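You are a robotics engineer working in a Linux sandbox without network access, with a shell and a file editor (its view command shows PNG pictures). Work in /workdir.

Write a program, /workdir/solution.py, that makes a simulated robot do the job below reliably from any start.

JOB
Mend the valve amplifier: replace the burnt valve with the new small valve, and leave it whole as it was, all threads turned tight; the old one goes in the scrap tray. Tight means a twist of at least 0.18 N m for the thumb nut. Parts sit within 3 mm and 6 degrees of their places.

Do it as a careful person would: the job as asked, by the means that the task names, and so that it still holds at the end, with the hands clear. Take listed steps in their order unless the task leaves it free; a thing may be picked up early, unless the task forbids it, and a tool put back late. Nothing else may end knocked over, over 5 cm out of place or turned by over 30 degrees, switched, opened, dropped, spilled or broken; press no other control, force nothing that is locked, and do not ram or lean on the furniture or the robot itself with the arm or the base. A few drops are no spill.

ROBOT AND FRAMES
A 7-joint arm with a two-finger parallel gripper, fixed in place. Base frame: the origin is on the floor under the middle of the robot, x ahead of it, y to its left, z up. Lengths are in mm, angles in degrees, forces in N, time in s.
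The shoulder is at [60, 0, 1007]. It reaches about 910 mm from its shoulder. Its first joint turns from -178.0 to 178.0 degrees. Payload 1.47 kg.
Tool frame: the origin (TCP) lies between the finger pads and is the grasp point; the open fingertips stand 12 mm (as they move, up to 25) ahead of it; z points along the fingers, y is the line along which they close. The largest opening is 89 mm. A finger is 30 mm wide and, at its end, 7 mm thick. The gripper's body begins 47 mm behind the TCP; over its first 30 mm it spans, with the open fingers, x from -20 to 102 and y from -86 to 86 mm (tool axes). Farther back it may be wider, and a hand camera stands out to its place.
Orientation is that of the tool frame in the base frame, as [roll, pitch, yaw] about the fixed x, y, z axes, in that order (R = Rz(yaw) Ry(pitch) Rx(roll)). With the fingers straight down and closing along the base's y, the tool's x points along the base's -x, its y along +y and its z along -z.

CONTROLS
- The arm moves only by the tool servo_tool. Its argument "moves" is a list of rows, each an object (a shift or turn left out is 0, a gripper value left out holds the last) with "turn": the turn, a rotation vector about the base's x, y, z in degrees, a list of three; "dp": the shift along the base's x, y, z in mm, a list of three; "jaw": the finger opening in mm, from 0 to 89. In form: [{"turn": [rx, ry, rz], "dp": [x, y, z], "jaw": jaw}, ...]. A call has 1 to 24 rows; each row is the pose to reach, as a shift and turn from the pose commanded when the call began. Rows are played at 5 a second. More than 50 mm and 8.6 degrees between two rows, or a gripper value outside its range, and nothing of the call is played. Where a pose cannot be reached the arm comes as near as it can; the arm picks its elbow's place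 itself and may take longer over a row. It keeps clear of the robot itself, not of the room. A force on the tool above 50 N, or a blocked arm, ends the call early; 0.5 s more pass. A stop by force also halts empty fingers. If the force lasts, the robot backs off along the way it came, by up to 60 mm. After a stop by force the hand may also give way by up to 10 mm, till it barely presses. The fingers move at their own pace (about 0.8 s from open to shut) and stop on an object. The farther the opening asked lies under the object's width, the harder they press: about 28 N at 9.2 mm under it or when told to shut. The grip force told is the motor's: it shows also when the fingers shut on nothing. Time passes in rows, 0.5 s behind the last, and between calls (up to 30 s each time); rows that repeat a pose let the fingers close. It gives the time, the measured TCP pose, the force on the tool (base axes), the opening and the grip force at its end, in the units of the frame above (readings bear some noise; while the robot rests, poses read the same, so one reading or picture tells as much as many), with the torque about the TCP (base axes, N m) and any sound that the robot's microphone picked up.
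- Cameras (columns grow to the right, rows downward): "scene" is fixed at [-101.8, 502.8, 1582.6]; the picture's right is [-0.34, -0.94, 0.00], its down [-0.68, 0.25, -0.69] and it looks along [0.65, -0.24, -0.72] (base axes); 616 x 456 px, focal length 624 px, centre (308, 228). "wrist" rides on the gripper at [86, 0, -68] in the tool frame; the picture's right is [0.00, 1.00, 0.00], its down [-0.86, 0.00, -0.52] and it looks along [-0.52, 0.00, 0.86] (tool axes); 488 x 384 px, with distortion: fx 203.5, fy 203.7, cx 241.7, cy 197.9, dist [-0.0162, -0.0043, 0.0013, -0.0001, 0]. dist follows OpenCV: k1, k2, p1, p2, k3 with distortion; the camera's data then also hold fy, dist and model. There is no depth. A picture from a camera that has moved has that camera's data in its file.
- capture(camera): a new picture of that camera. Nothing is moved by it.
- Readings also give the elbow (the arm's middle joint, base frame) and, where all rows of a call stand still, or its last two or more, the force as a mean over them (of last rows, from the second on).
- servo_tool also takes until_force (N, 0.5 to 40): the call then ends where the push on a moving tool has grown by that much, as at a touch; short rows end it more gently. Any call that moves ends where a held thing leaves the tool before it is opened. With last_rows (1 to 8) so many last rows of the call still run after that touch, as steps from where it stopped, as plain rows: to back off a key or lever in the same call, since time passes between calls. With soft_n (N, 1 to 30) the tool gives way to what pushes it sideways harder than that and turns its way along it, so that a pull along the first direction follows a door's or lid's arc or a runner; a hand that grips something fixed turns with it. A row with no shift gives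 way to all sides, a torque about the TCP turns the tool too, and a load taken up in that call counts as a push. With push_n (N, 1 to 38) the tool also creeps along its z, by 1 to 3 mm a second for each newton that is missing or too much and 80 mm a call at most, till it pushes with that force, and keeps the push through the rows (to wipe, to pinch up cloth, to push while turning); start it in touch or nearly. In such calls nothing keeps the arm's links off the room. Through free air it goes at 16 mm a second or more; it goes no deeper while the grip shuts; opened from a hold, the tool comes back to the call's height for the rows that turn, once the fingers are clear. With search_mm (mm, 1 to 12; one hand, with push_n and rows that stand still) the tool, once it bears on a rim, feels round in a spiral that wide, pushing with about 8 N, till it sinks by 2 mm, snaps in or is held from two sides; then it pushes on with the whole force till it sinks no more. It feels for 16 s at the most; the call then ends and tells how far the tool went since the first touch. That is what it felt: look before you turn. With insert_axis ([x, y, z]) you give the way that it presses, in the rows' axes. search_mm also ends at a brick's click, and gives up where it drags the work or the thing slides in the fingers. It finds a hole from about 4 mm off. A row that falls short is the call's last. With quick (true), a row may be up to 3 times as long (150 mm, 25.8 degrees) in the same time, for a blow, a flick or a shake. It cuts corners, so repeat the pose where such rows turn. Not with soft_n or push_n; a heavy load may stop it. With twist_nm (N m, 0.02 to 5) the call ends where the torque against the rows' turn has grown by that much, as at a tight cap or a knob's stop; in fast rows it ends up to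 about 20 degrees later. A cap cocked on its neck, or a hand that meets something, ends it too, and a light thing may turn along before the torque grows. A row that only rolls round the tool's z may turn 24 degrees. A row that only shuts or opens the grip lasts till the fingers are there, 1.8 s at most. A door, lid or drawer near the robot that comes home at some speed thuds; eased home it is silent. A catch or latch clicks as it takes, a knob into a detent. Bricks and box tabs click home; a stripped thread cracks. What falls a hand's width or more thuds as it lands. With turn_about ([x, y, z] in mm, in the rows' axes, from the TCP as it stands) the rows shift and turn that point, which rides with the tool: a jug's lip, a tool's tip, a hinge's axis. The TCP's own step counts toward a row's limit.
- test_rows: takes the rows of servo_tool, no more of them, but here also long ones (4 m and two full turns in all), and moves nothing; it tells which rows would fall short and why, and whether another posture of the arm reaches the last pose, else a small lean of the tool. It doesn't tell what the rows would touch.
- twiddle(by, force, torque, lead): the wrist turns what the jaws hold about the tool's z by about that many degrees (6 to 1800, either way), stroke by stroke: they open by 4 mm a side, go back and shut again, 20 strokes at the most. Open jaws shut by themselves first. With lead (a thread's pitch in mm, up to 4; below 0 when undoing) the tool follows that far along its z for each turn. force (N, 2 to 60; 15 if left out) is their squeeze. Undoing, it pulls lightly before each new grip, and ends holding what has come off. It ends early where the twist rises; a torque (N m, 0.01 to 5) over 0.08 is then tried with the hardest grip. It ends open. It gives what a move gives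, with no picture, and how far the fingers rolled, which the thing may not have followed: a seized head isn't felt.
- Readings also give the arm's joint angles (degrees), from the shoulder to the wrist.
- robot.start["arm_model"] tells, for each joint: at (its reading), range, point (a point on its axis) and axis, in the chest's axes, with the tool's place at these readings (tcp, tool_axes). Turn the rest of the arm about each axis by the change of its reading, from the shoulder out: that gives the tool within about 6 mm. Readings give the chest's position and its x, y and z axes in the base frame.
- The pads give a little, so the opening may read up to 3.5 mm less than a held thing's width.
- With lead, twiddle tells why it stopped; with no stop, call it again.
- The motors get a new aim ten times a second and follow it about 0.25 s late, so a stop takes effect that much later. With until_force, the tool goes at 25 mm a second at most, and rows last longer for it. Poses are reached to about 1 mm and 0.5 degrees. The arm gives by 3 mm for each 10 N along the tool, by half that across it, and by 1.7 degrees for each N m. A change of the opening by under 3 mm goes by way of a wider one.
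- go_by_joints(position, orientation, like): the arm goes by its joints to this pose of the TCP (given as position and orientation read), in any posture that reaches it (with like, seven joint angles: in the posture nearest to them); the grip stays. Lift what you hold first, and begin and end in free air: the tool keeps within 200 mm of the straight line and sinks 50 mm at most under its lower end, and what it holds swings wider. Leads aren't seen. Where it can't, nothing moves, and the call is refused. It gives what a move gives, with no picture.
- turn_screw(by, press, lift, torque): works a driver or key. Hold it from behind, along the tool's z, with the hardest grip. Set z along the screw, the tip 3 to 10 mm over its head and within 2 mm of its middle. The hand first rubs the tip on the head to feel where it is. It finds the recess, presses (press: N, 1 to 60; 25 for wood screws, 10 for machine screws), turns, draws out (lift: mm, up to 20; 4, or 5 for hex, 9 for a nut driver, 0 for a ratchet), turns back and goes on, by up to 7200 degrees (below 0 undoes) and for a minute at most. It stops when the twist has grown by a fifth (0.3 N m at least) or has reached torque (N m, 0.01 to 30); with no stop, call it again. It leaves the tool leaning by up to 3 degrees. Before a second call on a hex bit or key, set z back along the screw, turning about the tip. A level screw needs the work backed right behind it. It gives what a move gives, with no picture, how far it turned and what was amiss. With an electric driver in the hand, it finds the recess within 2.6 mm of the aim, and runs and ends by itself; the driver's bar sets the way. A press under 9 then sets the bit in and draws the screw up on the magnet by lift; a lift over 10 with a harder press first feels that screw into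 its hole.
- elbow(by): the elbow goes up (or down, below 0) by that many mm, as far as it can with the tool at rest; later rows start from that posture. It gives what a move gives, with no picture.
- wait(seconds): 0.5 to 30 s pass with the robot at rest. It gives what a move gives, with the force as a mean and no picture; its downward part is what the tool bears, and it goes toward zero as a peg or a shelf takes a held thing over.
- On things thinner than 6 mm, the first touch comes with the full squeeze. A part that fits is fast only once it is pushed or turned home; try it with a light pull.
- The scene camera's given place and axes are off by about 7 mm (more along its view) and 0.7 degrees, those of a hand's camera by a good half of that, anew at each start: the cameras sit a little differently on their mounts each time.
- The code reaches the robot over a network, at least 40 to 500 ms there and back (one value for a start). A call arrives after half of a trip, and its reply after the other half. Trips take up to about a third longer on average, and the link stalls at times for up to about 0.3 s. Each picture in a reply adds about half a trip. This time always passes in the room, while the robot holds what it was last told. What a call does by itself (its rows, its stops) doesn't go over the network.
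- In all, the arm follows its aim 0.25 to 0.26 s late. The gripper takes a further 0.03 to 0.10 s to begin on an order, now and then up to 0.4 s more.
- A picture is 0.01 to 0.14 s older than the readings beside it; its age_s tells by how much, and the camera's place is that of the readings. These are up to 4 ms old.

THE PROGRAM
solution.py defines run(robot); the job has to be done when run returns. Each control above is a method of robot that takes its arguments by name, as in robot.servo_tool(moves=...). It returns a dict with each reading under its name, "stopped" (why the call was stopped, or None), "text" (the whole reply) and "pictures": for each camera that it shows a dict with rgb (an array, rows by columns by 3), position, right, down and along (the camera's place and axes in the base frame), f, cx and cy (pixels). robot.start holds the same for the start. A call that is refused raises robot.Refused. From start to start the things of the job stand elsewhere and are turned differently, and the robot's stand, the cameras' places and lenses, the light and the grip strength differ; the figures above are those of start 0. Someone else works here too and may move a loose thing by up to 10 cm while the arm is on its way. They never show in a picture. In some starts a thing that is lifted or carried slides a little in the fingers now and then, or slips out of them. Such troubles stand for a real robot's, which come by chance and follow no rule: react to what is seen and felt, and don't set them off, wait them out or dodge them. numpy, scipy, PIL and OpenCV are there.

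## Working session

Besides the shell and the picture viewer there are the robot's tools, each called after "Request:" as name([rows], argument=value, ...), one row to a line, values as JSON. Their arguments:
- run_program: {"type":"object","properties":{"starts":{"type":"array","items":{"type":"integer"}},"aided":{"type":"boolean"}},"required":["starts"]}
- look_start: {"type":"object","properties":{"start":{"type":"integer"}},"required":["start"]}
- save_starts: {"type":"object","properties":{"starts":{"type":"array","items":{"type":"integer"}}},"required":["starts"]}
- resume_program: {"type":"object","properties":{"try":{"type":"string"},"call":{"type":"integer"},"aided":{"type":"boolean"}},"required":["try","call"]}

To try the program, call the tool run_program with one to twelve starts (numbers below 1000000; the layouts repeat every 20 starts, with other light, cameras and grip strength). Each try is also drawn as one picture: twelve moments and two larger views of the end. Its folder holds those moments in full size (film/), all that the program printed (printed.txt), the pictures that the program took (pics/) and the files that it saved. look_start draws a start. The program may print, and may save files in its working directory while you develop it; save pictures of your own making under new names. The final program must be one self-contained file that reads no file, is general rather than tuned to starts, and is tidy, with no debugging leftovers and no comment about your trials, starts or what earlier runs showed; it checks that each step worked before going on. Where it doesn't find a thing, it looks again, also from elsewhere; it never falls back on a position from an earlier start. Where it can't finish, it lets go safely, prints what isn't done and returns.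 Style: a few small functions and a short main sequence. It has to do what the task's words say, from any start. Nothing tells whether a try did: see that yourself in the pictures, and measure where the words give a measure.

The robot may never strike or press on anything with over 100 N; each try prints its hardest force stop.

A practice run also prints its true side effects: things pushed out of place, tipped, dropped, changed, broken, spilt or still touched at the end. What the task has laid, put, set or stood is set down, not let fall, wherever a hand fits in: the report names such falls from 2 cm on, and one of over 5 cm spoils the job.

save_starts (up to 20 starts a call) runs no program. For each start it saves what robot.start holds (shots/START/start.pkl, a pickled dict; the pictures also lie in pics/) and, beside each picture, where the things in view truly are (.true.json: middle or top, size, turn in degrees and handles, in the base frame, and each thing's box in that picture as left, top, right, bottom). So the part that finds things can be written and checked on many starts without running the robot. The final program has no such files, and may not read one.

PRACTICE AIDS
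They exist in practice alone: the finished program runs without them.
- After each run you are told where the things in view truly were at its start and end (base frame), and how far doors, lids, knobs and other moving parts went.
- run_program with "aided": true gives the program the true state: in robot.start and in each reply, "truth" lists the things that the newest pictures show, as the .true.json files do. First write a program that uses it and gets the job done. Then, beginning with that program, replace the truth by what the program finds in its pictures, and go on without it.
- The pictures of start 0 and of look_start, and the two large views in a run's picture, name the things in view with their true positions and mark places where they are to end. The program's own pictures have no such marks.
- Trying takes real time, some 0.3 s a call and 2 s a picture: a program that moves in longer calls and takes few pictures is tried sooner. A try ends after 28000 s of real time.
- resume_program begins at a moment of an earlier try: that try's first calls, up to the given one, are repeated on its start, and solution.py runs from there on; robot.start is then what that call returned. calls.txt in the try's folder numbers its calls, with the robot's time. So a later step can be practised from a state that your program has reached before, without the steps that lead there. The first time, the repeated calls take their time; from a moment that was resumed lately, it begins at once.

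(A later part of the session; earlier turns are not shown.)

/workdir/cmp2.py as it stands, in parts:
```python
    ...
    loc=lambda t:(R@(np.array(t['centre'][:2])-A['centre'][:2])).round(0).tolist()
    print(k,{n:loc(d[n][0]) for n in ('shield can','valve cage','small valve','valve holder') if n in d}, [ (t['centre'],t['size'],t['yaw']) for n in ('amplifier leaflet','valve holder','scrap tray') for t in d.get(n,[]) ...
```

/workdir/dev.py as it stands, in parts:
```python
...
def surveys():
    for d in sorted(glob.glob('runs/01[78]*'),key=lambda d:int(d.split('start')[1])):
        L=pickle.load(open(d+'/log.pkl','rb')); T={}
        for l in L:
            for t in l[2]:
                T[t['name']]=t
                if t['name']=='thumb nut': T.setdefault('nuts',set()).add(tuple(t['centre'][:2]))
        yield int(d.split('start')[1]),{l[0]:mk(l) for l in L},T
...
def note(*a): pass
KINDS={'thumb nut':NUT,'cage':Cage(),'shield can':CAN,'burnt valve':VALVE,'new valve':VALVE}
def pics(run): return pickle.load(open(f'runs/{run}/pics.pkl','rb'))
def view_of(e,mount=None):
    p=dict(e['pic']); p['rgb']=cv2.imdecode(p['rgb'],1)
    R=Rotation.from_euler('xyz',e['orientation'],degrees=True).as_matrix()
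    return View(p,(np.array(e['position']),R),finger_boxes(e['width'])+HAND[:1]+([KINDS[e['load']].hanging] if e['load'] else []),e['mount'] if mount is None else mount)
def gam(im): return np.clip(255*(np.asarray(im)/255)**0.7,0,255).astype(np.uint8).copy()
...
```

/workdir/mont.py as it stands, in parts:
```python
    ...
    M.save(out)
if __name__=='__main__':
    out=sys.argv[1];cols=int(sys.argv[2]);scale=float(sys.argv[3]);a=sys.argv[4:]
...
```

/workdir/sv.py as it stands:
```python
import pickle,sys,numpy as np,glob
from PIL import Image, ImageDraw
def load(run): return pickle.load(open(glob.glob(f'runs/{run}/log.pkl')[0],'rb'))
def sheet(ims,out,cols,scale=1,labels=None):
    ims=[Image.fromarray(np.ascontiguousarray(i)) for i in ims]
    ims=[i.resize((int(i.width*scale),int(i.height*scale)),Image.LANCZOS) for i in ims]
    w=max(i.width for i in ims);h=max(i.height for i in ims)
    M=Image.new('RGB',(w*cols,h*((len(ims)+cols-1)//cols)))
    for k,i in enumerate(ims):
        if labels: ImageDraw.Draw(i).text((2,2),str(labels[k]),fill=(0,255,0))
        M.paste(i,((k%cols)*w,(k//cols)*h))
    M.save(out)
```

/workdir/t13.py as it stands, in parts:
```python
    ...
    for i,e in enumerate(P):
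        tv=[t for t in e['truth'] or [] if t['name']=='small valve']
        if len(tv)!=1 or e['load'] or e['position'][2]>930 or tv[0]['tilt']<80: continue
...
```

View /workdir/view/a.png

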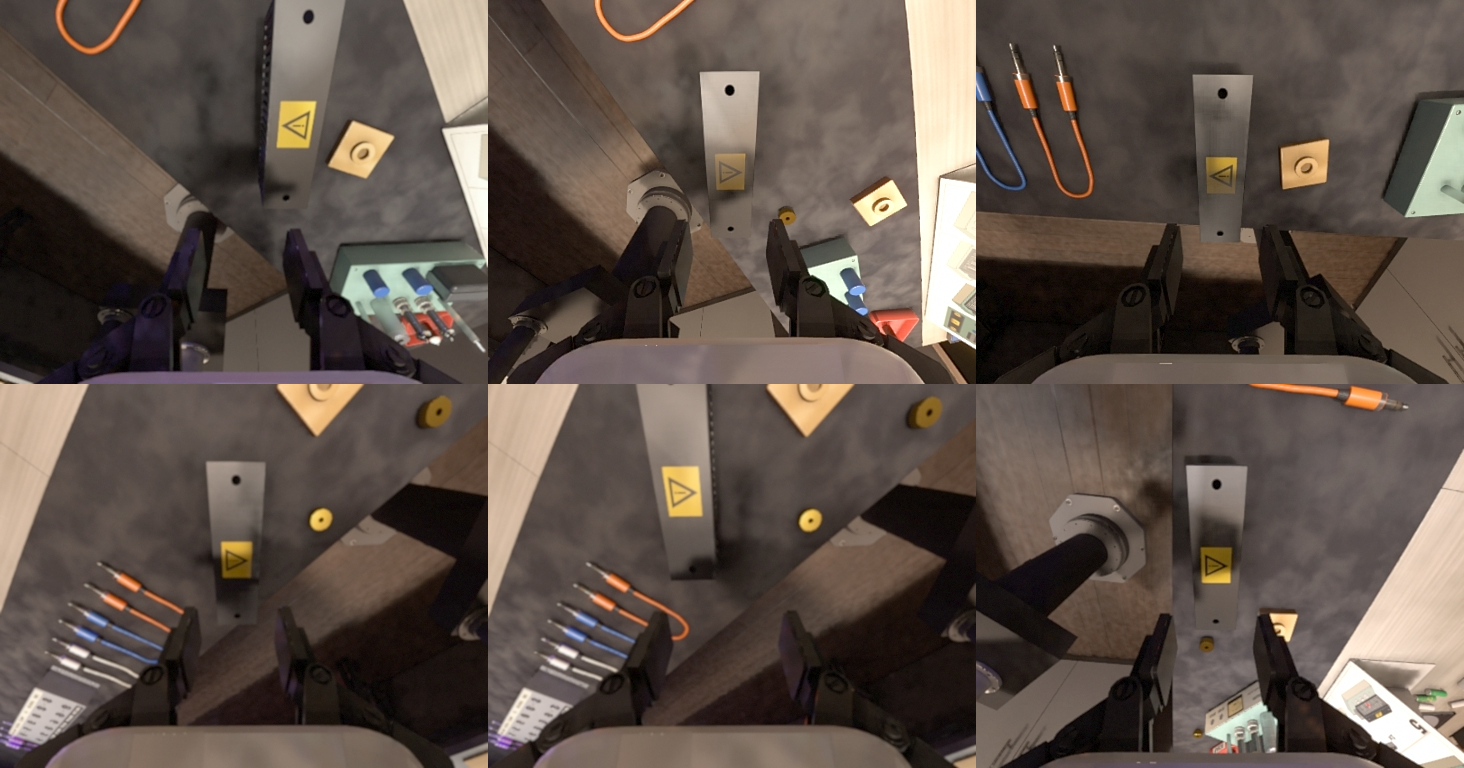

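```bash
cd /workdir && cat > t16.py <<'EOF'
from dev import *
NAME={'thumb nut':'thumb nut','cage':'valve cage','shield can':'shield can','burnt valve':'burnt valve','new valve':'small valve'}
def inhand(run):
    for e in pics(run):
        if not e['where'].endswith('sag>look') or not e['load']: continue
        v=view_of(e); c=[t for t in e['truth'] if t['name']==NAME[e['load']] or (e['load']=='burnt valve' and t['name']=='small valve')]
        if not c: yield e,v,None,None; continue
        t=min(c,key=lambda t:np.linalg.norm(np.array(t['centre'])-e['position']))
        yield e,v,(np.array(t['centre'])-v.tool[0])@v.tool[1],t
if __name__=='__main__':
  for d in sorted(glob.glob('runs/028*'),key=lambda d:int(d.split('start')[1])):
    print(d[5:],' '.join(('|' if 'down' not in e['where'] and 'press' not in e['where'] else '')+e['load'].split()[-1 if 'valve' not in e['load'] else 0][:3]+('?' if o is None else '%.0f,%.0f%s'%(o[0],o[2]-KINDS[e['load']].grip+KINDS[e['load']].length/2,'t%d'%t['tilt'] if t['tilt']>2 else '')) for e,v,o,t in inhand(d[5:])).replace('-0','0'))
EOF
python3 t16.py; for s in 5 7; do n=$(grep -n "left the tool" runs/028_start$s/log.txt | head -1 | cut -d: -f1); sed -n "$((n-4)),$((n+70))p" runs/028_start$s/log.txt | grep "PIC\|#\|left\|reach" | sed 's/\(amplifier\|cage\|valve\|can\|scrap\|tray\|holder\|plug\|leaflet\|lead\|pen\|button\|[a-z]*\)\[[^]]*\] *\(nut\)\?/&/g' | python3 -c "
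import sys,re
for l in list(sys.stdin)[:16]:
    if 'PIC' in l: print(l.split()[0],l.split()[1][-30:],l.split()[3],re.findall(r'nut\[[^]]*\]',l))
    else: print(l.rstrip()[:120],l[-150:].strip() if 'reach' in l[100:] else '')"; done
```

```text
028_start0 |nut-1,0 nut0,0 |nut1,0 nut1,0 |cag0,0 cag0,4 |can0,-1 can0,-1 |bur0,1 bur0,2t9 |new-1,0 new-1,0 |can0,0 can0,0 |cag1,0 cag1,-1 |nut0,0 nut0,0
028_start1 |nut3,1 nut1,1 |nut1,3 nut1,2 |cag-1,0 cag-1,0 |can-1,0 can-2,0 |bur-1,0 bur-1,0 |new-1,0 new-2,0 |can0,-1 can-1,0 can0,-1 |cag-1,0 cag0,0 |nut1,0 nut1,0
028_start3 |nut0,1 nut0,0 |nut-1,1 nut-1,1 |cag-1,0 cag-1,0 |can-2,0 can-1,0 |bur-2,0 bur-1,0 |new-1,0 new-1,-1 |can-1,0 can-1,1 can0,0
028_start4 |new-8,-3t90 new-8,-3t90 |new-10,-2t90 new-10,-3 |nut1,0 nut1,0 |nut1,1 nut0,1 |cag-2,1 cag-1,1 |can1,0 can-1,0 |bur0,0 bur-1,0 |new0,0 new1,0 |can2,-1 can2,0 can1,-1 |cag0,0 cag0,0 |nut1,-1 nut0,0 nut0,-1
028_start5 |nut-1,0 nut0,0 |nut0,0 nut0,0 |cag0,0 cag0,8 |can0,0 can0,0 |bur0,0 bur0,0 |new2,0 new1,0 new1,0 |can0,0 can0,0 |cag1,1 cag1,1 |nut0,0
028_start7 |nut0,0 nut-1,0 |nut0,1 nut0,1 |cag0,0 cag1,0 |can-1,-1 can-1,-1 |bur-1,-1 bur-1,0 |new0,1 new-1,0 |can0,0 can0,0 |cag1,0 cag1,7 |nut0,0
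028_start8 |nut0,1 nut0,1 |nut0,0 nut0,0 |cag0,0 |cag0,0 cag0,0 |can0,0 can0,0 |bur0,0 bur0,0 |new-1,0 new-1,0 |can0,-1 can1,-1 can0,-1 |cag1,1 cag0,8 |nut2,0 nut3,0 nut3,0
028_start10 |nut0,1 nut1,1 |nut0,0 nut0,0 |cag0,0 cag1,-1 |can0,-1 can1,-1 |bur0,0 bur0,0 |new-1,0 new-1,0 |can1,0 can1,0
028_start12 |new-4,-11 new-4,-11 |nut0,1 nut-1,2 |nut1,0 nut1,0 |cag0,0 cag0,0 |can0,0 can0,0 |bur0,0 bur0,0 |new0,-1 new0,-1 |can0,1 can0,1 |cag0,1 cag0,1 |nut2,0 nut2,0
028_start13 |new-4,-6 new-4,-6 |nut1,0 nut2,0 |nut1,2 nut1,1 |cag-1,1 cag-1,1 |can-1,0 can-1,-1 |bur-1,0 bur0,1 |new0,1 new0,1 new1,1 |can0,-1 can0,-1 |cag-3,1 cag-2,4 |nut2,0 nut2,0 nut2,0 |nut-7,4 nut-6,4 |nut-15,-1 nut-15,-1 |nut0,0 nut0,0 nut0,0 |nut1,2t180 nut1,2t179 nut1,2t175
028_start15 |nut1,0 nut1,1 |nut0,0 nut0,0 |cag0,1 cag0,1 |can-1,0 can0,0 |bur-1,1 bur0,1 |new-1,1 new-1,1 |can1,0 can0,0
028_start16 |nut1,1 nut0,1 |nut1,0 nut1,0 |cag0,0 cag-1,0 |can0,-1 can-1,-1 |bur-1,-1 bur-1,-1 |new0,0 new0,0 |can0,-1 can0,0
301 screw_on>stand_ready>pick>reach_down>glide t704 [384.8 200.2 777.8] F[0.70 0.50 0.30] T0.03 w42.3 J[-48 28 76 143 -4 
303 w_on>stand_ready>pick>sag>look 43 ['nut[385 200 758 39 0]', 'nut[300 264 758 33 0]']
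305 screw_on>go_over>check_amp>travel>glide t711 [384.7 200.0 959.6] F[0.70 -0.70 -0.20] T-0.03 w14.2 J[-78 37 120 133 - 
  # TROUBLE the thumb nut slipped out of the fingers 
308 >pick>locate>search>sweep>look 44 ['nut[390 193 758 62 0]', 'nut[300 264 758 33 0]']
310 >pick>locate>search>sweep>look 45 ['nut[390 193 758 62 0]', 'nut[300 264 758 33 0]']
312 >pick>locate>search>sweep>look 46 ['nut[390 193 758 62 0]', 'nut[300 264 758 33 0]']
314 >pick>locate>search>sweep>look 47 ['nut[390 193 758 62 0]', 'nut[300 264 758 33 0]']
316 earch>inspect>close_views>look 48 ['nut[390 193 758 62 0]', 'nut[300 264 758 33 0]']
318 earch>inspect>close_views>look 49 ['nut[390 193 758 62 0]', 'nut[300 264 758 33 0]']
  # inspect thumb nut [-65.4 837.8] [-77.9 839.6 750.0 131.0] 0.21 
319 screw_on>stand_ready>pick>locate>search>inspect>close_views>travel>glide t737 [-63.2 822.2 958.8] F[-0.20 -0.30 0.80 w14.2 J[101 68 -4 24 -4 55 74] out of reach, approached as far as the arm can: row 3 (row 3: the arm is stretched; short by 10.0 mm and 2.0 degrees)
  # TROUBLE the arm fell short: out of reach 
323 >pick>locate>search>sweep>look 50 ['nut[390 193 758 62 0]', 'nut[300 264 758 33 0]']
325 >pick>locate>search>sweep>look 51 ['nut[390 193 758 62 0]', 'nut[300 264 758 33 0]']
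327 >pick>locate>search>sweep>look 52 ['nut[390 193 758 62 0]', 'nut[300 264 758 33 0]']
295 screw_on>stand_ready>pick>reach_down>glide t595 [476.4 250.6 776.6] F[0.10 0.40 -1.30] T-0.01 w42.5 J[2 23 28 124 -1 
297 w_on>stand_ready>pick>sag>look 44 ['nut[476 251 758 37 1]', 'nut[327 462 758 94 0]']
299 screw_on>go_over>check_amp>travel>glide t600 [478.0 251.5 929.0] F[0.40 0.70 2.70] T0.0 w14.5 J[-1 6 33 117 -4 56 18 
  # TROUBLE the thumb nut slipped out of the fingers 
302 >pick>locate>search>sweep>look 45 ['nut[494 265 763 -77 90]', 'nut[327 462 758 94 0]']
304 >pick>locate>search>sweep>look 46 ['nut[494 265 763 -77 90]', 'nut[327 462 758 94 0]']
306 >pick>locate>search>sweep>look 47 ['nut[494 265 763 -77 90]', 'nut[327 462 758 94 0]']
308 >pick>locate>search>sweep>look 48 ['nut[494 265 763 -77 90]', 'nut[327 462 758 94 0]']
310 earch>inspect>close_views>look 49 ['nut[494 265 763 -77 90]', 'nut[327 462 758 94 0]']
312 earch>inspect>close_views>look 50 ['nut[494 265 763 -77 90]', 'nut[327 462 758 94 0]']
  # inspect thumb nut [33.6 613.8] [29.6 598.0 750.0 41.0] 0.21 
314 earch>inspect>close_views>look 51 ['nut[494 265 763 -77 90]', 'nut[327 462 758 94 0]']
316 earch>inspect>close_views>look 52 ['nut[494 265 763 -77 90]', 'nut[327 462 758 94 0]']
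  # inspect thumb nut [12.4 635.0] [11.7 615.0 750.0 42.0] 0.23 
318 earch>inspect>close_views>look 53 ['nut[494 265 763 -77 90]', 'nut[327 462 758 94 0]']
320 earch>inspect>close_views>look 54 ['nut[494 265 763 -77 90]', 'nut[327 462 758 94 0]']
```

```bash
cd /workdir && cat > v.py <<'EOF'
from dev import *
ims=[]
for r,k in (('028_start5',45),('028_start7',46),('028_start10',None),('028_start13',-3)):
    P=pics(r)
    e=P[k] if k else [e for e in P if e['where'].endswith('still_there>look') and e['position'][2]>935][0]
    v=view_of(e); ims.append(gam(v.rgb))
    R,G,B=np.moveaxis(v.rgb,-1,0); k=np.median((G+5)/(B+5)); y=G-k*B
    ims.append(np.repeat(np.clip(255*y/(v.grey+15),0,255).astype(np.uint8)[...,None],3,2))
from PIL import Image
ims.append(np.array(Image.open(sorted(glob.glob('runs/021_start9/film/*'))[-1]).convert('RGB').resize((488,361))))
sheet(ims,'view/a.png',3)
EOF
python3 v.py; grep -h "press_home" runs/028_start*/log.txt | grep -c "snap"; grep -h "# down new\|# down shield" runs/028_start*/log.txt | wc -l; grep -h "snap\|heard" runs/028_start1/log.txt | sed 's/ t[0-9].*heard/ heard/' | cut -c1-100
```

```text
23
40
204 remove>lift_off>shift heard: pop
225 scrap>lift_off>shift heard: pop
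256 fit>press_home>touch_down>shift heard: snap | stopped in row 22: the force on the tool changed b
283 fit>press_home heard: snap | stopped in row 3: it sank and bears again, or is held from two side
```

View /workdir/view/a.png

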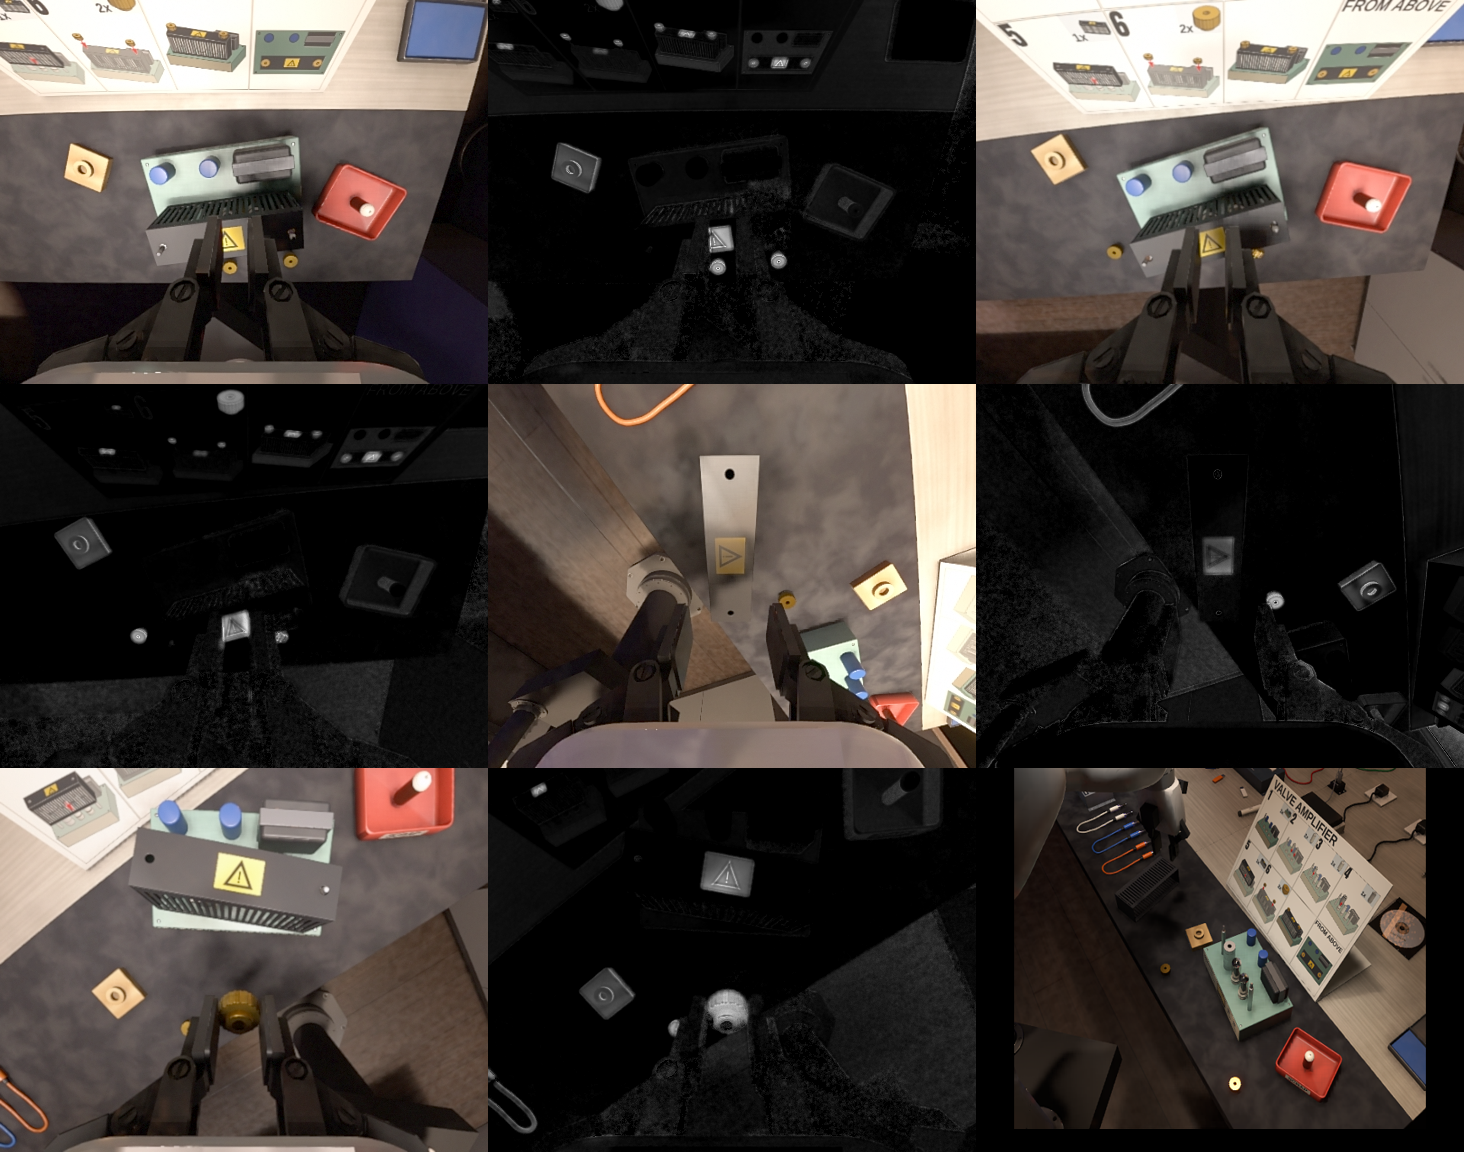

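```bash
cd /workdir && ls && wc -l src/* && cat src/a_geo.py src/b_view.py
```

```text
cal.pkl
cmp.py
cmp2.py
col.py
dev.py
dome.pkl
ed.py
ev.py
gp.py
lg.sh
lib0.py
mk.sh
mont.py
pics
pp.sh
runs
shots
solution.py
src
start0
survey1.py
sv.py
t1.py
t10.py
t11.py
t12.py
t13.py
t14.py
t15.py
t16.py
t2.py
t3.py
t4.py
t5.py
t6.py
t7.py
t8.py
t9.py
tools.py
v.py
view
x1.py
y_data.py
  136 src/a_geo.py
  105 src/b_view.py
   97 src/c_amp.py
   90 src/d_mat.py
  126 src/e_parts.py
   99 src/f_room.py
  165 src/g_arm.py
  182 src/h_bench.py
  313 src/i_hands.py
   37 src/z_dev.py
 1350 total
"""Replace the burnt valve of the valve amplifier with the new small valve.

Lengths are in mm and angles in degrees. A place is (x, y, yaw) in the base frame.
A box is (x0, x1, y0, y1, z0, z1) in the frame of the thing that it belongs to.
"""
import itertools
import math

import cv2
import numpy as np
from scipy import ndimage
from scipy.optimize import least_squares
from scipy.spatial.transform import Rotation

TABLE, DECK, CAGE_TOP = 750.0, 800.0, 876.0
SHOULDER = np.array([60.0, 0.0])

# The amplifier: x along its front, y toward its back, z as in the base frame.
CHASSIS = (-110, 110, -70, 70, TABLE, DECK)
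CAPS = [(-91, -65, 32, 58, DECK, 840), (-23, 3, 32, 58, DECK, 840)]
TRANSFORMER = (14, 92, 22, 66, DECK, 856)
TALL_VALVES = (-11, 51, -39, -17, DECK, 870)
CAGE = (-90, 90, -53, -3, DECK, CAGE_TOP)
STUDS = [(-76, -28), (76, -28)]
SOCKET = (-40, -28)
CAGE_MIDDLE = (0, -28)
DECK_SIZE, LABEL = (218.0, 138.0), (40.0, 30.0)


class Trouble(Exception):
    """A step could not be done."""


# ---------------------------------------------------------------- geometry

def wrap(angle):
    return (angle + 180) % 360 - 180


def unit(heading):
    return np.array([math.cos(math.radians(heading)), math.sin(math.radians(heading))])


def heading_of(vector):
    return math.degrees(math.atan2(vector[1], vector[0]))


def azimuth(point):
    return heading_of(np.asarray(point)[:2] - SHOULDER)


def radius(point):
    return float(np.linalg.norm(np.asarray(point)[:2] - SHOULDER))


def polar(heading, distance):
    return SHOULDER + distance * unit(heading)


def at(xy, z):
    return np.array([xy[0], xy[1], z], float)


def turn(vector):
    return Rotation.from_rotvec(vector, degrees=True).as_matrix()


def turn_between(start, end):
    return Rotation.from_matrix(end @ start.T).as_rotvec(degrees=True)


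def pointing(heading, lean=0.0):
    """Tool axes with the fingers down and the camera toward heading; they lean that way."""
    return turn([0, 0, heading]) @ np.diag([1.0, -1.0, -1.0]) @ turn([0, lean, 0])


def placed(place, points):
    """Points (2 or 3 columns) of a thing's own frame, in the base frame."""
    points = np.array(points, float)
    c, s = unit(place[2])
    points[..., :2] = points[..., :2] @ np.array([[c, s], [-s, c]]) + np.asarray(place[:2])
    return points


def local(place, points):
    """Points of the base frame in a thing's own frame."""
    points = np.array(points, float)
    c, s = unit(place[2])
    points[..., :2] = (points[..., :2] - np.asarray(place[:2])) @ np.array([[c, -s], [s, c]])
    return points


def grid(xs, ys, z):
    x, y = np.meshgrid(xs, ys)
    return np.stack([x, y, np.full(x.shape, float(z))], -1)


def hidden(eye, points, boxes, margin=0.0):
    """Which points lie in or behind one of the boxes, as seen from eye."""
    rays = points - eye
    rays = np.where(np.abs(rays) < 1e-6, 1e-6, rays)
    result = np.zeros(points.shape[:-1], bool)
    for box in boxes:
        a = (np.array(box[0::2]) - margin - eye) / rays
        b = (np.array(box[1::2]) + margin - eye) / rays
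        enter, leave = np.minimum(a, b).max(-1), np.maximum(a, b).min(-1)
        result |= (enter < leave) & (enter < 1) & (leave > 0)
    return result


def rectangle(length, width, z, step, middle=(0, 0)):
    """Points along a level rectangle, clear of its corners, and their outward normals."""
    points, normals = [], []
    for normal in np.array([(1, 0), (0, 1), (-1, 0), (0, -1)]):
        out, side = (length, width) if normal[0] else (width, length)
        for s in np.linspace(3 - side / 2, side / 2 - 3, int(side / step)):
            points.append(at(middle + normal * out / 2 + s * normal[::-1], z))
            normals.append(at(normal, 0))
    return np.array(points), np.array(normals)


def fingertip(opening):
    """How far the fingertips stand ahead of the TCP."""
    return float(np.interp(opening, [0, 20, 35, 50, 60, 89], [24.4, 25.3, 24.5, 23.1, 21.2, 12.3]))


def finger_boxes(opening):
    tip, y = fingertip(opening), opening / 2
    one = [(-15, 15, y, y + 7, tip - 43, tip), (-8, 8, y, y + 15, tip - 43, tip - 7),
           (-15, 15, y - 5, y + 22, tip - 70, tip - 43), (-8, 8, y, min(y + 48, 86), -100, tip - 62)]
    return one + [(x0, x1, -y1, -y0, z0, z1) for x0, x1, y0, y1, z0, z1 in one]


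HAND = [(-25, 25, -52, 52, -100, -49), (-38, 38, -52, 52, -190, -100), (-46, 46, -46, 46, -300, -190)]
FITTINGS = [(-57, -30, -28, 28, -125, -84), (74, 112, -16, 16, -104, -66), (38, 80, -8, 8, -130, -88)]


# ---------------------------------------------------------------- pictures

class View:
    """A picture, with its camera and the hand that carried it."""

    def __init__(self, picture, tool=None, blind=(), mount=np.zeros(6)):
        self.rgb = np.asarray(picture['rgb'], np.float32)
        self.grey = self.rgb.mean(2)
        self.focal = np.array([picture['f'], picture.get('fy', picture['f'])])
        self.centre = np.array([picture['cx'], picture['cy']])
        self.dist = np.array(picture.get('dist', np.zeros(5)), float)
        axes = np.array([picture['right'], picture['down'], picture['along']], float).T
        self.given = np.array(picture['position'], float), axes
        self.tool, self.blind, self.slopes = tool, blind, None
        self.correct(mount)

    def correct(self, mount):
        """Apply the camera's shift and turn on its mount, both in its own axes."""
        position, axes = self.given
        self.eye, self.axes = position + axes @ mount[:3], axes @ turn(mount[3:])

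    def project(self, points):
        p = (points - self.eye) @ self.axes
        depth = np.maximum(p[..., 2], 1e-3)
        x, y = np.clip(p[..., 0] / depth, -2, 2), np.clip(p[..., 1] / depth, -2, 2)
        k1, k2, p1, p2, k3 = self.dist
        r = x * x + y * y
        gain = 1 + r * (k1 + r * (k2 + r * k3))
        u = x * gain + 2 * p1 * x * y + p2 * (r + 2 * x * x)
        v = y * gain + p1 * (r + 2 * y * y) + 2 * p2 * x * y
        return np.stack([u, v], -1) * self.focal + self.centre

    def shows(self, points, border=4):
        """Which points lie in the picture and not behind the hand."""
        pixels = self.project(points)
        inside = ((pixels > border) & (pixels < np.array(self.grey.shape[::-1]) - border - 1)).all(-1)
        inside &= (points - self.eye) @ self.axes[:, 2] > 10
        if self.tool is not None:
            origin, axes = self.tool
            inside &= ~hidden((self.eye - origin) @ axes, (points - origin) @ axes, self.blind, 2)
        return inside

    def sample(self, image, points):
        return read_pixels(image, self.project(points))


def read_pixels(image, pixels):
    flat = pixels.reshape(-1, 2).astype(np.float32)
    rows = np.pad(flat, ((0, -len(flat) % 512 or 512), (0, 0))).reshape(-1, 512, 2)
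    values = cv2.remap(np.asarray(image, np.float32), rows, None, cv2.INTER_LINEAR, borderMode=cv2.BORDER_REPLICATE)
    return values.reshape(-1, *image.shape[2:])[:len(flat)].reshape(pixels.shape[:-1] + image.shape[2:])


def find_edges(view, points, normals, reach):
    """Near each model point, the strongest step from bright inside to dark outside."""
    pixels = view.project(points)
    along = view.project(points + np.cross([0, 0, 1], normals)) - pixels
    along /= np.linalg.norm(along, axis=1, keepdims=True) + 1e-9
    across = along[:, ::-1] * [1, -1]
    across *= np.sign(np.sum(across * (view.project(points + normals) - pixels), 1, keepdims=True))
    steps = np.arange(-reach - 2, reach + 2.01, 0.25)
    line = pixels[:, None] + steps[:, None] * across[:, None]
    profile = sum(read_pixels(view.grey, line + k * along[:, None]) for k in (-1, 0, 1)) / 3
    fall = -ndimage.gaussian_filter1d(profile, 3, axis=1, order=1, mode='nearest')
    best = fall[:, 8:-8].argmax(1) + 8
    rows = np.arange(len(best))
    inner, outer = profile[rows, best - 8], profile[rows, best + 8]
    clear = (inner > 1.3 * outer + 8) & (best > 8) & (best < len(steps) - 9)
    return pixels + steps[best][:, None] * across, across, clear


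def match_outline(sight, place, reach):
    """Pair the points of a sight (view, points, normals) with edges in its picture."""
    view, points, normals = sight
    pixels, across, clear = find_edges(view, placed(place, points), placed((0, 0, place[2]), normals), reach)
    return view, points[clear], pixels[clear], across[clear]


def solve_place(matches, place, slack, mount=None):
    """The place, and if given the camera's mount, that best explain the matched edges."""
    def misfit(x):
        parts = [x[3:4] - 0.3] + ([] if mount is None else [x[4:7] / 10, x[7:]])
        for view, points, pixels, across in matches:
            if mount is not None:
                view.correct(x[4:])
            parts.append(np.sum((view.project(placed(x, points)) - pixels) * across, 1) + x[3])
        return np.concatenate(parts)

    start = np.concatenate([place, [0.3], [] if mount is None else mount])
    x = least_squares(misfit, start, loss='cauchy', f_scale=slack).x
    good = np.sum(np.abs(misfit(x)[len(x) - 3:]) < 1)
    return x[:3], x[4:], good


def fit_outline(sight, place):
    """The place that fits a sight near a guess, and the share of the outline that confirms it."""
    good = 0
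    for reach in (9, 5, 3, 2):
        match = match_outline(sight, place, reach)
        if len(match[1]) < 12:
            return place, 0.0
        place, _, good = solve_place([match], place, reach / 4)
    return place, good / len(sight[1])
```

```bash
cd /workdir && cat src/c_amp.py src/d_mat.py
```

```text
# ---------------------------------------------------------------- finding the amplifier

def amp_boxes(caged):
    """What stands on the chassis."""
    posts = [(x - r, x + r, y - r, y + r, DECK, 892) for x, y in STUDS for r in [13 if caged else 3]]
    inner = [CAGE] if caged else [TALL_VALVES, (-54, -26, -42, -14, DECK, 865)]
    return CAPS + [TRANSFORMER] + posts + inner


def bright_rectangles(view, image, size, z, near, span, count=10):
    """The places within span of near where a level rectangle is most clearly outlined in image."""
    half = int(math.hypot(*size) / 2 + 12) // 3
    steps = 3.0 * np.arange(-half - span // 3, half + span // 3 + 1)
    plane = grid(near[0] + steps, near[1] + steps, z)
    flat = (view.sample(image, plane) * view.shows(plane)).astype(np.float32)
    patch = grid(*[3.0 * np.arange(-half, half + 1)] * 2, z)
    yaws, scores = np.arange(0, 180, 3), []
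    for yaw in yaws:
        out = (np.abs(local((0, 0, yaw), patch)[..., :2]) - np.array(size) / 2).max(-1)
        inner, outer = (out > -8) & (out < -1), (out > 1) & (out < 8)
        model = inner / inner.sum() - outer / outer.sum()
        scores.append(cv2.matchTemplate(flat, model.astype(np.float32), cv2.TM_CCORR))
    scores, places = np.array(scores), []
    for _ in range(count):
        k, row, col = np.unravel_index(scores.argmax(), scores.shape)
        places.append(np.array([*plane[row + half, col + half, :2], yaws[k]]))
        scores[np.arange(k - 3, k + 4) % len(yaws), max(row - 4, 0):row + 5, max(col - 4, 0):col + 5] = -1
    return places


def amp_outline(view, place, caged, label=False):
    """The edges of the chassis, and of the cage's label, that this view shows."""
    points, normals = rectangle(*DECK_SIZE, DECK, 4)
    eye = local(place, view.eye)
    beyond = np.sum((eye - points) * normals, 1)
    keep = ((beyond < 2) | (beyond > 70)) & ~hidden(eye, points, amp_boxes(caged), 3)
    points, normals = points[keep], normals[keep]
    if label:
        more = rectangle(*LABEL, CAGE_TOP + 1, 3, CAGE_MIDDLE)
        points, normals = np.vstack([points, more[0]]), np.vstack([normals, more[1]])
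    keep = view.shows(placed(place, points), 12)
    return view, points[keep], normals[keep]


def fit_amp(view, place, caged, label=False):
    """The amplifier's place near a guess, and the share of its outline that was confirmed."""
    quality = 0.0
    for _ in range(2):
        sight = amp_outline(view, place, caged, label)
        if len(sight[1]) < 45 or np.sum(sight[2][:, 0] != 0) < 8 or np.sum(sight[2][:, 1] != 0) < 8:
            return place, 0.0
        place, quality = fit_outline(sight, place)
        if quality < 0.4:
            break
    return place, quality


def amp_colours(view, place, caged):
    """How well the colours bear out a place: a green deck and, on the cage, a bright label."""
    deck = grid(np.arange(-104, 105, 6), np.arange(-64, 65, 6), DECK).reshape(-1, 3)
    deck = placed(place, deck[~hidden(local(place, view.eye), deck, amp_boxes(caged), 3)])
    green = np.log((view.rgb[..., 1] + 10) / (view.rgb[..., 0] + 10))
    share = np.mean((view.sample(green, deck) > np.median(green) + 0.08) & view.shows(deck))
    if not caged:
        return share
    label, top = (view.sample(view.rgb[..., 0], placed(place, rectangle(*size, CAGE_TOP, 3, CAGE_MIDDLE)[0]))
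                  for size in ((32, 22), (56, 42)))
    return share * np.clip(np.log((np.median(label) + 10) / (np.median(top) + 10)) / 0.25, 0, 1)


def search_amp(view, near, span, caged, yaw=None):
    """The likeliest place of the amplifier and its score; a rough yaw or the label tells front from back."""
    bright = np.clip(view.grey / np.percentile(view.grey, 45) - 1.3, 0, 1)
    guesses = [place + (0, 0, flip) for place in bright_rectangles(view, bright, DECK_SIZE, DECK, near, span)
               for flip in (0, -180)]
    fits = [fit_amp(view, place, caged, caged) for place in guesses
            if yaw is None or abs(wrap(place[2] - yaw)) < 80]
    fits = [(place, quality * amp_colours(view, place, caged)) for place, quality in fits]
    return max(fits, key=lambda fit: fit[1], default=(None, 0.0))


def calibrate(views, place):
    """The amplifier's place and the camera's mount, from views at several heights and headings."""
    mount = np.zeros(6)
    for least in (0.25, 0.45):
        fits = [(view, *search_amp(view, place, 21, True, place[2])) for view in views]
        fits = [(view, own) for view, own, quality in fits if quality > least]
        if len(fits) < 3:
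            raise Trouble('the amplifier is not seen well enough')
        for slack in (3, 0.5):
            matches = [match_outline(amp_outline(view, own, True, True), own, 3) for view, own in fits]
            place, mount, _ = solve_place(matches, place, slack, mount)
            fits = [(view, place) for view, _ in fits]
        for view in views:
            view.correct(mount)
    return place, mount


# ---------------------------------------------------------------- the mat and what lies on it

CELL = 2.5
MAT_GRID = grid(np.arange(-700, 560, CELL), np.arange(-315, -4, CELL), TABLE)


def find_mat(views, amp):
    """A frame on the mat's back edge behind the amplifier: x to the right, y toward the leaflet."""
    facing = azimuth(amp) - 90
    best = (-1.0, None)
    levels = [np.log(view.grey + 8) for view in views]
    for yaw in facing + np.arange(-42, 42.1, 1.0):
        plane = placed((amp[0], amp[1], yaw), grid(np.arange(-450, 301, 10), np.arange(40, 340, 2), TABLE))
        rise = np.zeros(len(plane) - 4)
        for view, level in zip(views, levels):
            shown = view.shows(plane) & ~hidden(local(amp, view.eye), local(amp, plane), [CHASSIS] + amp_boxes(True), 4)
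            bright = view.sample(level, plane)
            rise += (np.clip(bright[4:] - bright[:-4], 0, 1) * shown[4:] * shown[:-4]).sum(1)
        if rise.max() > best[0]:
            best = (rise.max(), np.array([*placed((amp[0], amp[1], yaw), (0, 44 + 2 * rise.argmax())), yaw]))
    return best[1]


def disc(size):
    return cv2.getStructuringElement(cv2.MORPH_ELLIPSE, (int(size / CELL) | 1,) * 2)


def in_sight(view, points, solids, margin=3):
    """Which points the view shows, with none of the solids (place, boxes) in the way."""
    shown = view.shows(points)
    for place, boxes in solids:
        shown &= ~hidden(local(place, view.eye), local(place, points), boxes, margin)
    return shown


def large_things(view, plane, shown):
    """The cells where this view shows something large that is brighter or more coloured than the mat."""
    if not shown.any():
        return shown
    colour = np.log(view.sample(view.rgb, plane) + 12)
    level = colour.max(2)
    ground = cv2.morphologyEx(np.where(shown, level, 9), cv2.MORPH_OPEN, np.ones((61, 61)))
    tint = colour[..., 0] - colour[..., 2]
    odd = (level > np.maximum(ground, np.median(level[shown])) + 0.5) | (np.abs(tint - np.median(tint[shown])) > 0.3)
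    odd = ndimage.binary_fill_holes(cv2.morphologyEx((odd & shown).astype(np.uint8), cv2.MORPH_CLOSE, disc(6)))
    labels, _ = ndimage.label(odd, np.ones((3, 3)))
    return odd & (np.bincount(labels.ravel())[labels] * CELL ** 2 > 1500)


def find_clutter(views, mat, solids):
    """The cells of the mat that most views of them show covered, short of its back edge."""
    plane = placed(mat, MAT_GRID + (0, 0, 8))
    shown = [in_sight(view, plane, solids) for view in views]
    covered = [large_things(view, plane, cells) for view, cells in zip(views, shown)]
    return (np.sum(covered, 0) > 0.6 * np.sum(shown, 0)) & (MAT_GRID[..., 1] < -22)


def likely_spots(views, mat, solids, count=8):
    """Where on the mat something small stands out in all views, most likely first."""
    plane = placed(mat, MAT_GRID + (0, 0, 10))
    total, weights = np.zeros(plane.shape[:2]), np.zeros(plane.shape[:2])
    for view in views:
        shown = in_sight(view, plane, solids, 6)
        shown &= cv2.dilate(large_things(view, plane, shown).astype(np.uint8), disc(16)) == 0
        busy = np.minimum(view.sample(np.linalg.norm(slopes(view), axis=-1), plane), 0.1)
        share = ndimage.gaussian_filter(shown.astype(float), 3)
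        weight = np.maximum(share - 0.3, 0) / np.linalg.norm(plane - view.eye, axis=-1) ** 2 * 400 ** 2
        total += weight * ndimage.gaussian_filter(busy * shown, 3) / np.maximum(share, 0.3)
        weights += weight
    score, spots = total / (weights + 0.3), []
    for _ in range(count):
        spots.append(plane[np.unravel_index(score.argmax(), score.shape)][:2])
        score[np.linalg.norm(plane[..., :2] - spots[-1], axis=-1) < 30] = 0
    return spots


def find_tray(view, mat):
    """The red tray's place, or None."""
    plane = placed(mat, grid(np.arange(-700, 700, CELL), np.arange(-380, 120, CELL), TABLE + 24))
    red, green, blue = np.moveaxis(view.sample(view.rgb, plane), -1, 0)
    mask = view.shows(plane) & (red > 1.5 * green + 15) & (green - blue < 0.22 * (red - blue))
    mask = cv2.morphologyEx(mask.astype(np.uint8), cv2.MORPH_CLOSE, disc(15))
    labels, count = ndimage.label(cv2.morphologyEx(ndimage.binary_fill_holes(mask).astype(np.uint8), cv2.MORPH_OPEN, disc(20)))
    for label in range(1, count + 1):
        middle, size, yaw = cv2.minAreaRect(plane[labels == label][:, :2].astype(np.float32))
        if 108 < max(size) < 145 and 88 < min(size) < 125:
            return np.array([*middle, yaw if size[0] > size[1] else yaw + 90])
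    return None
```

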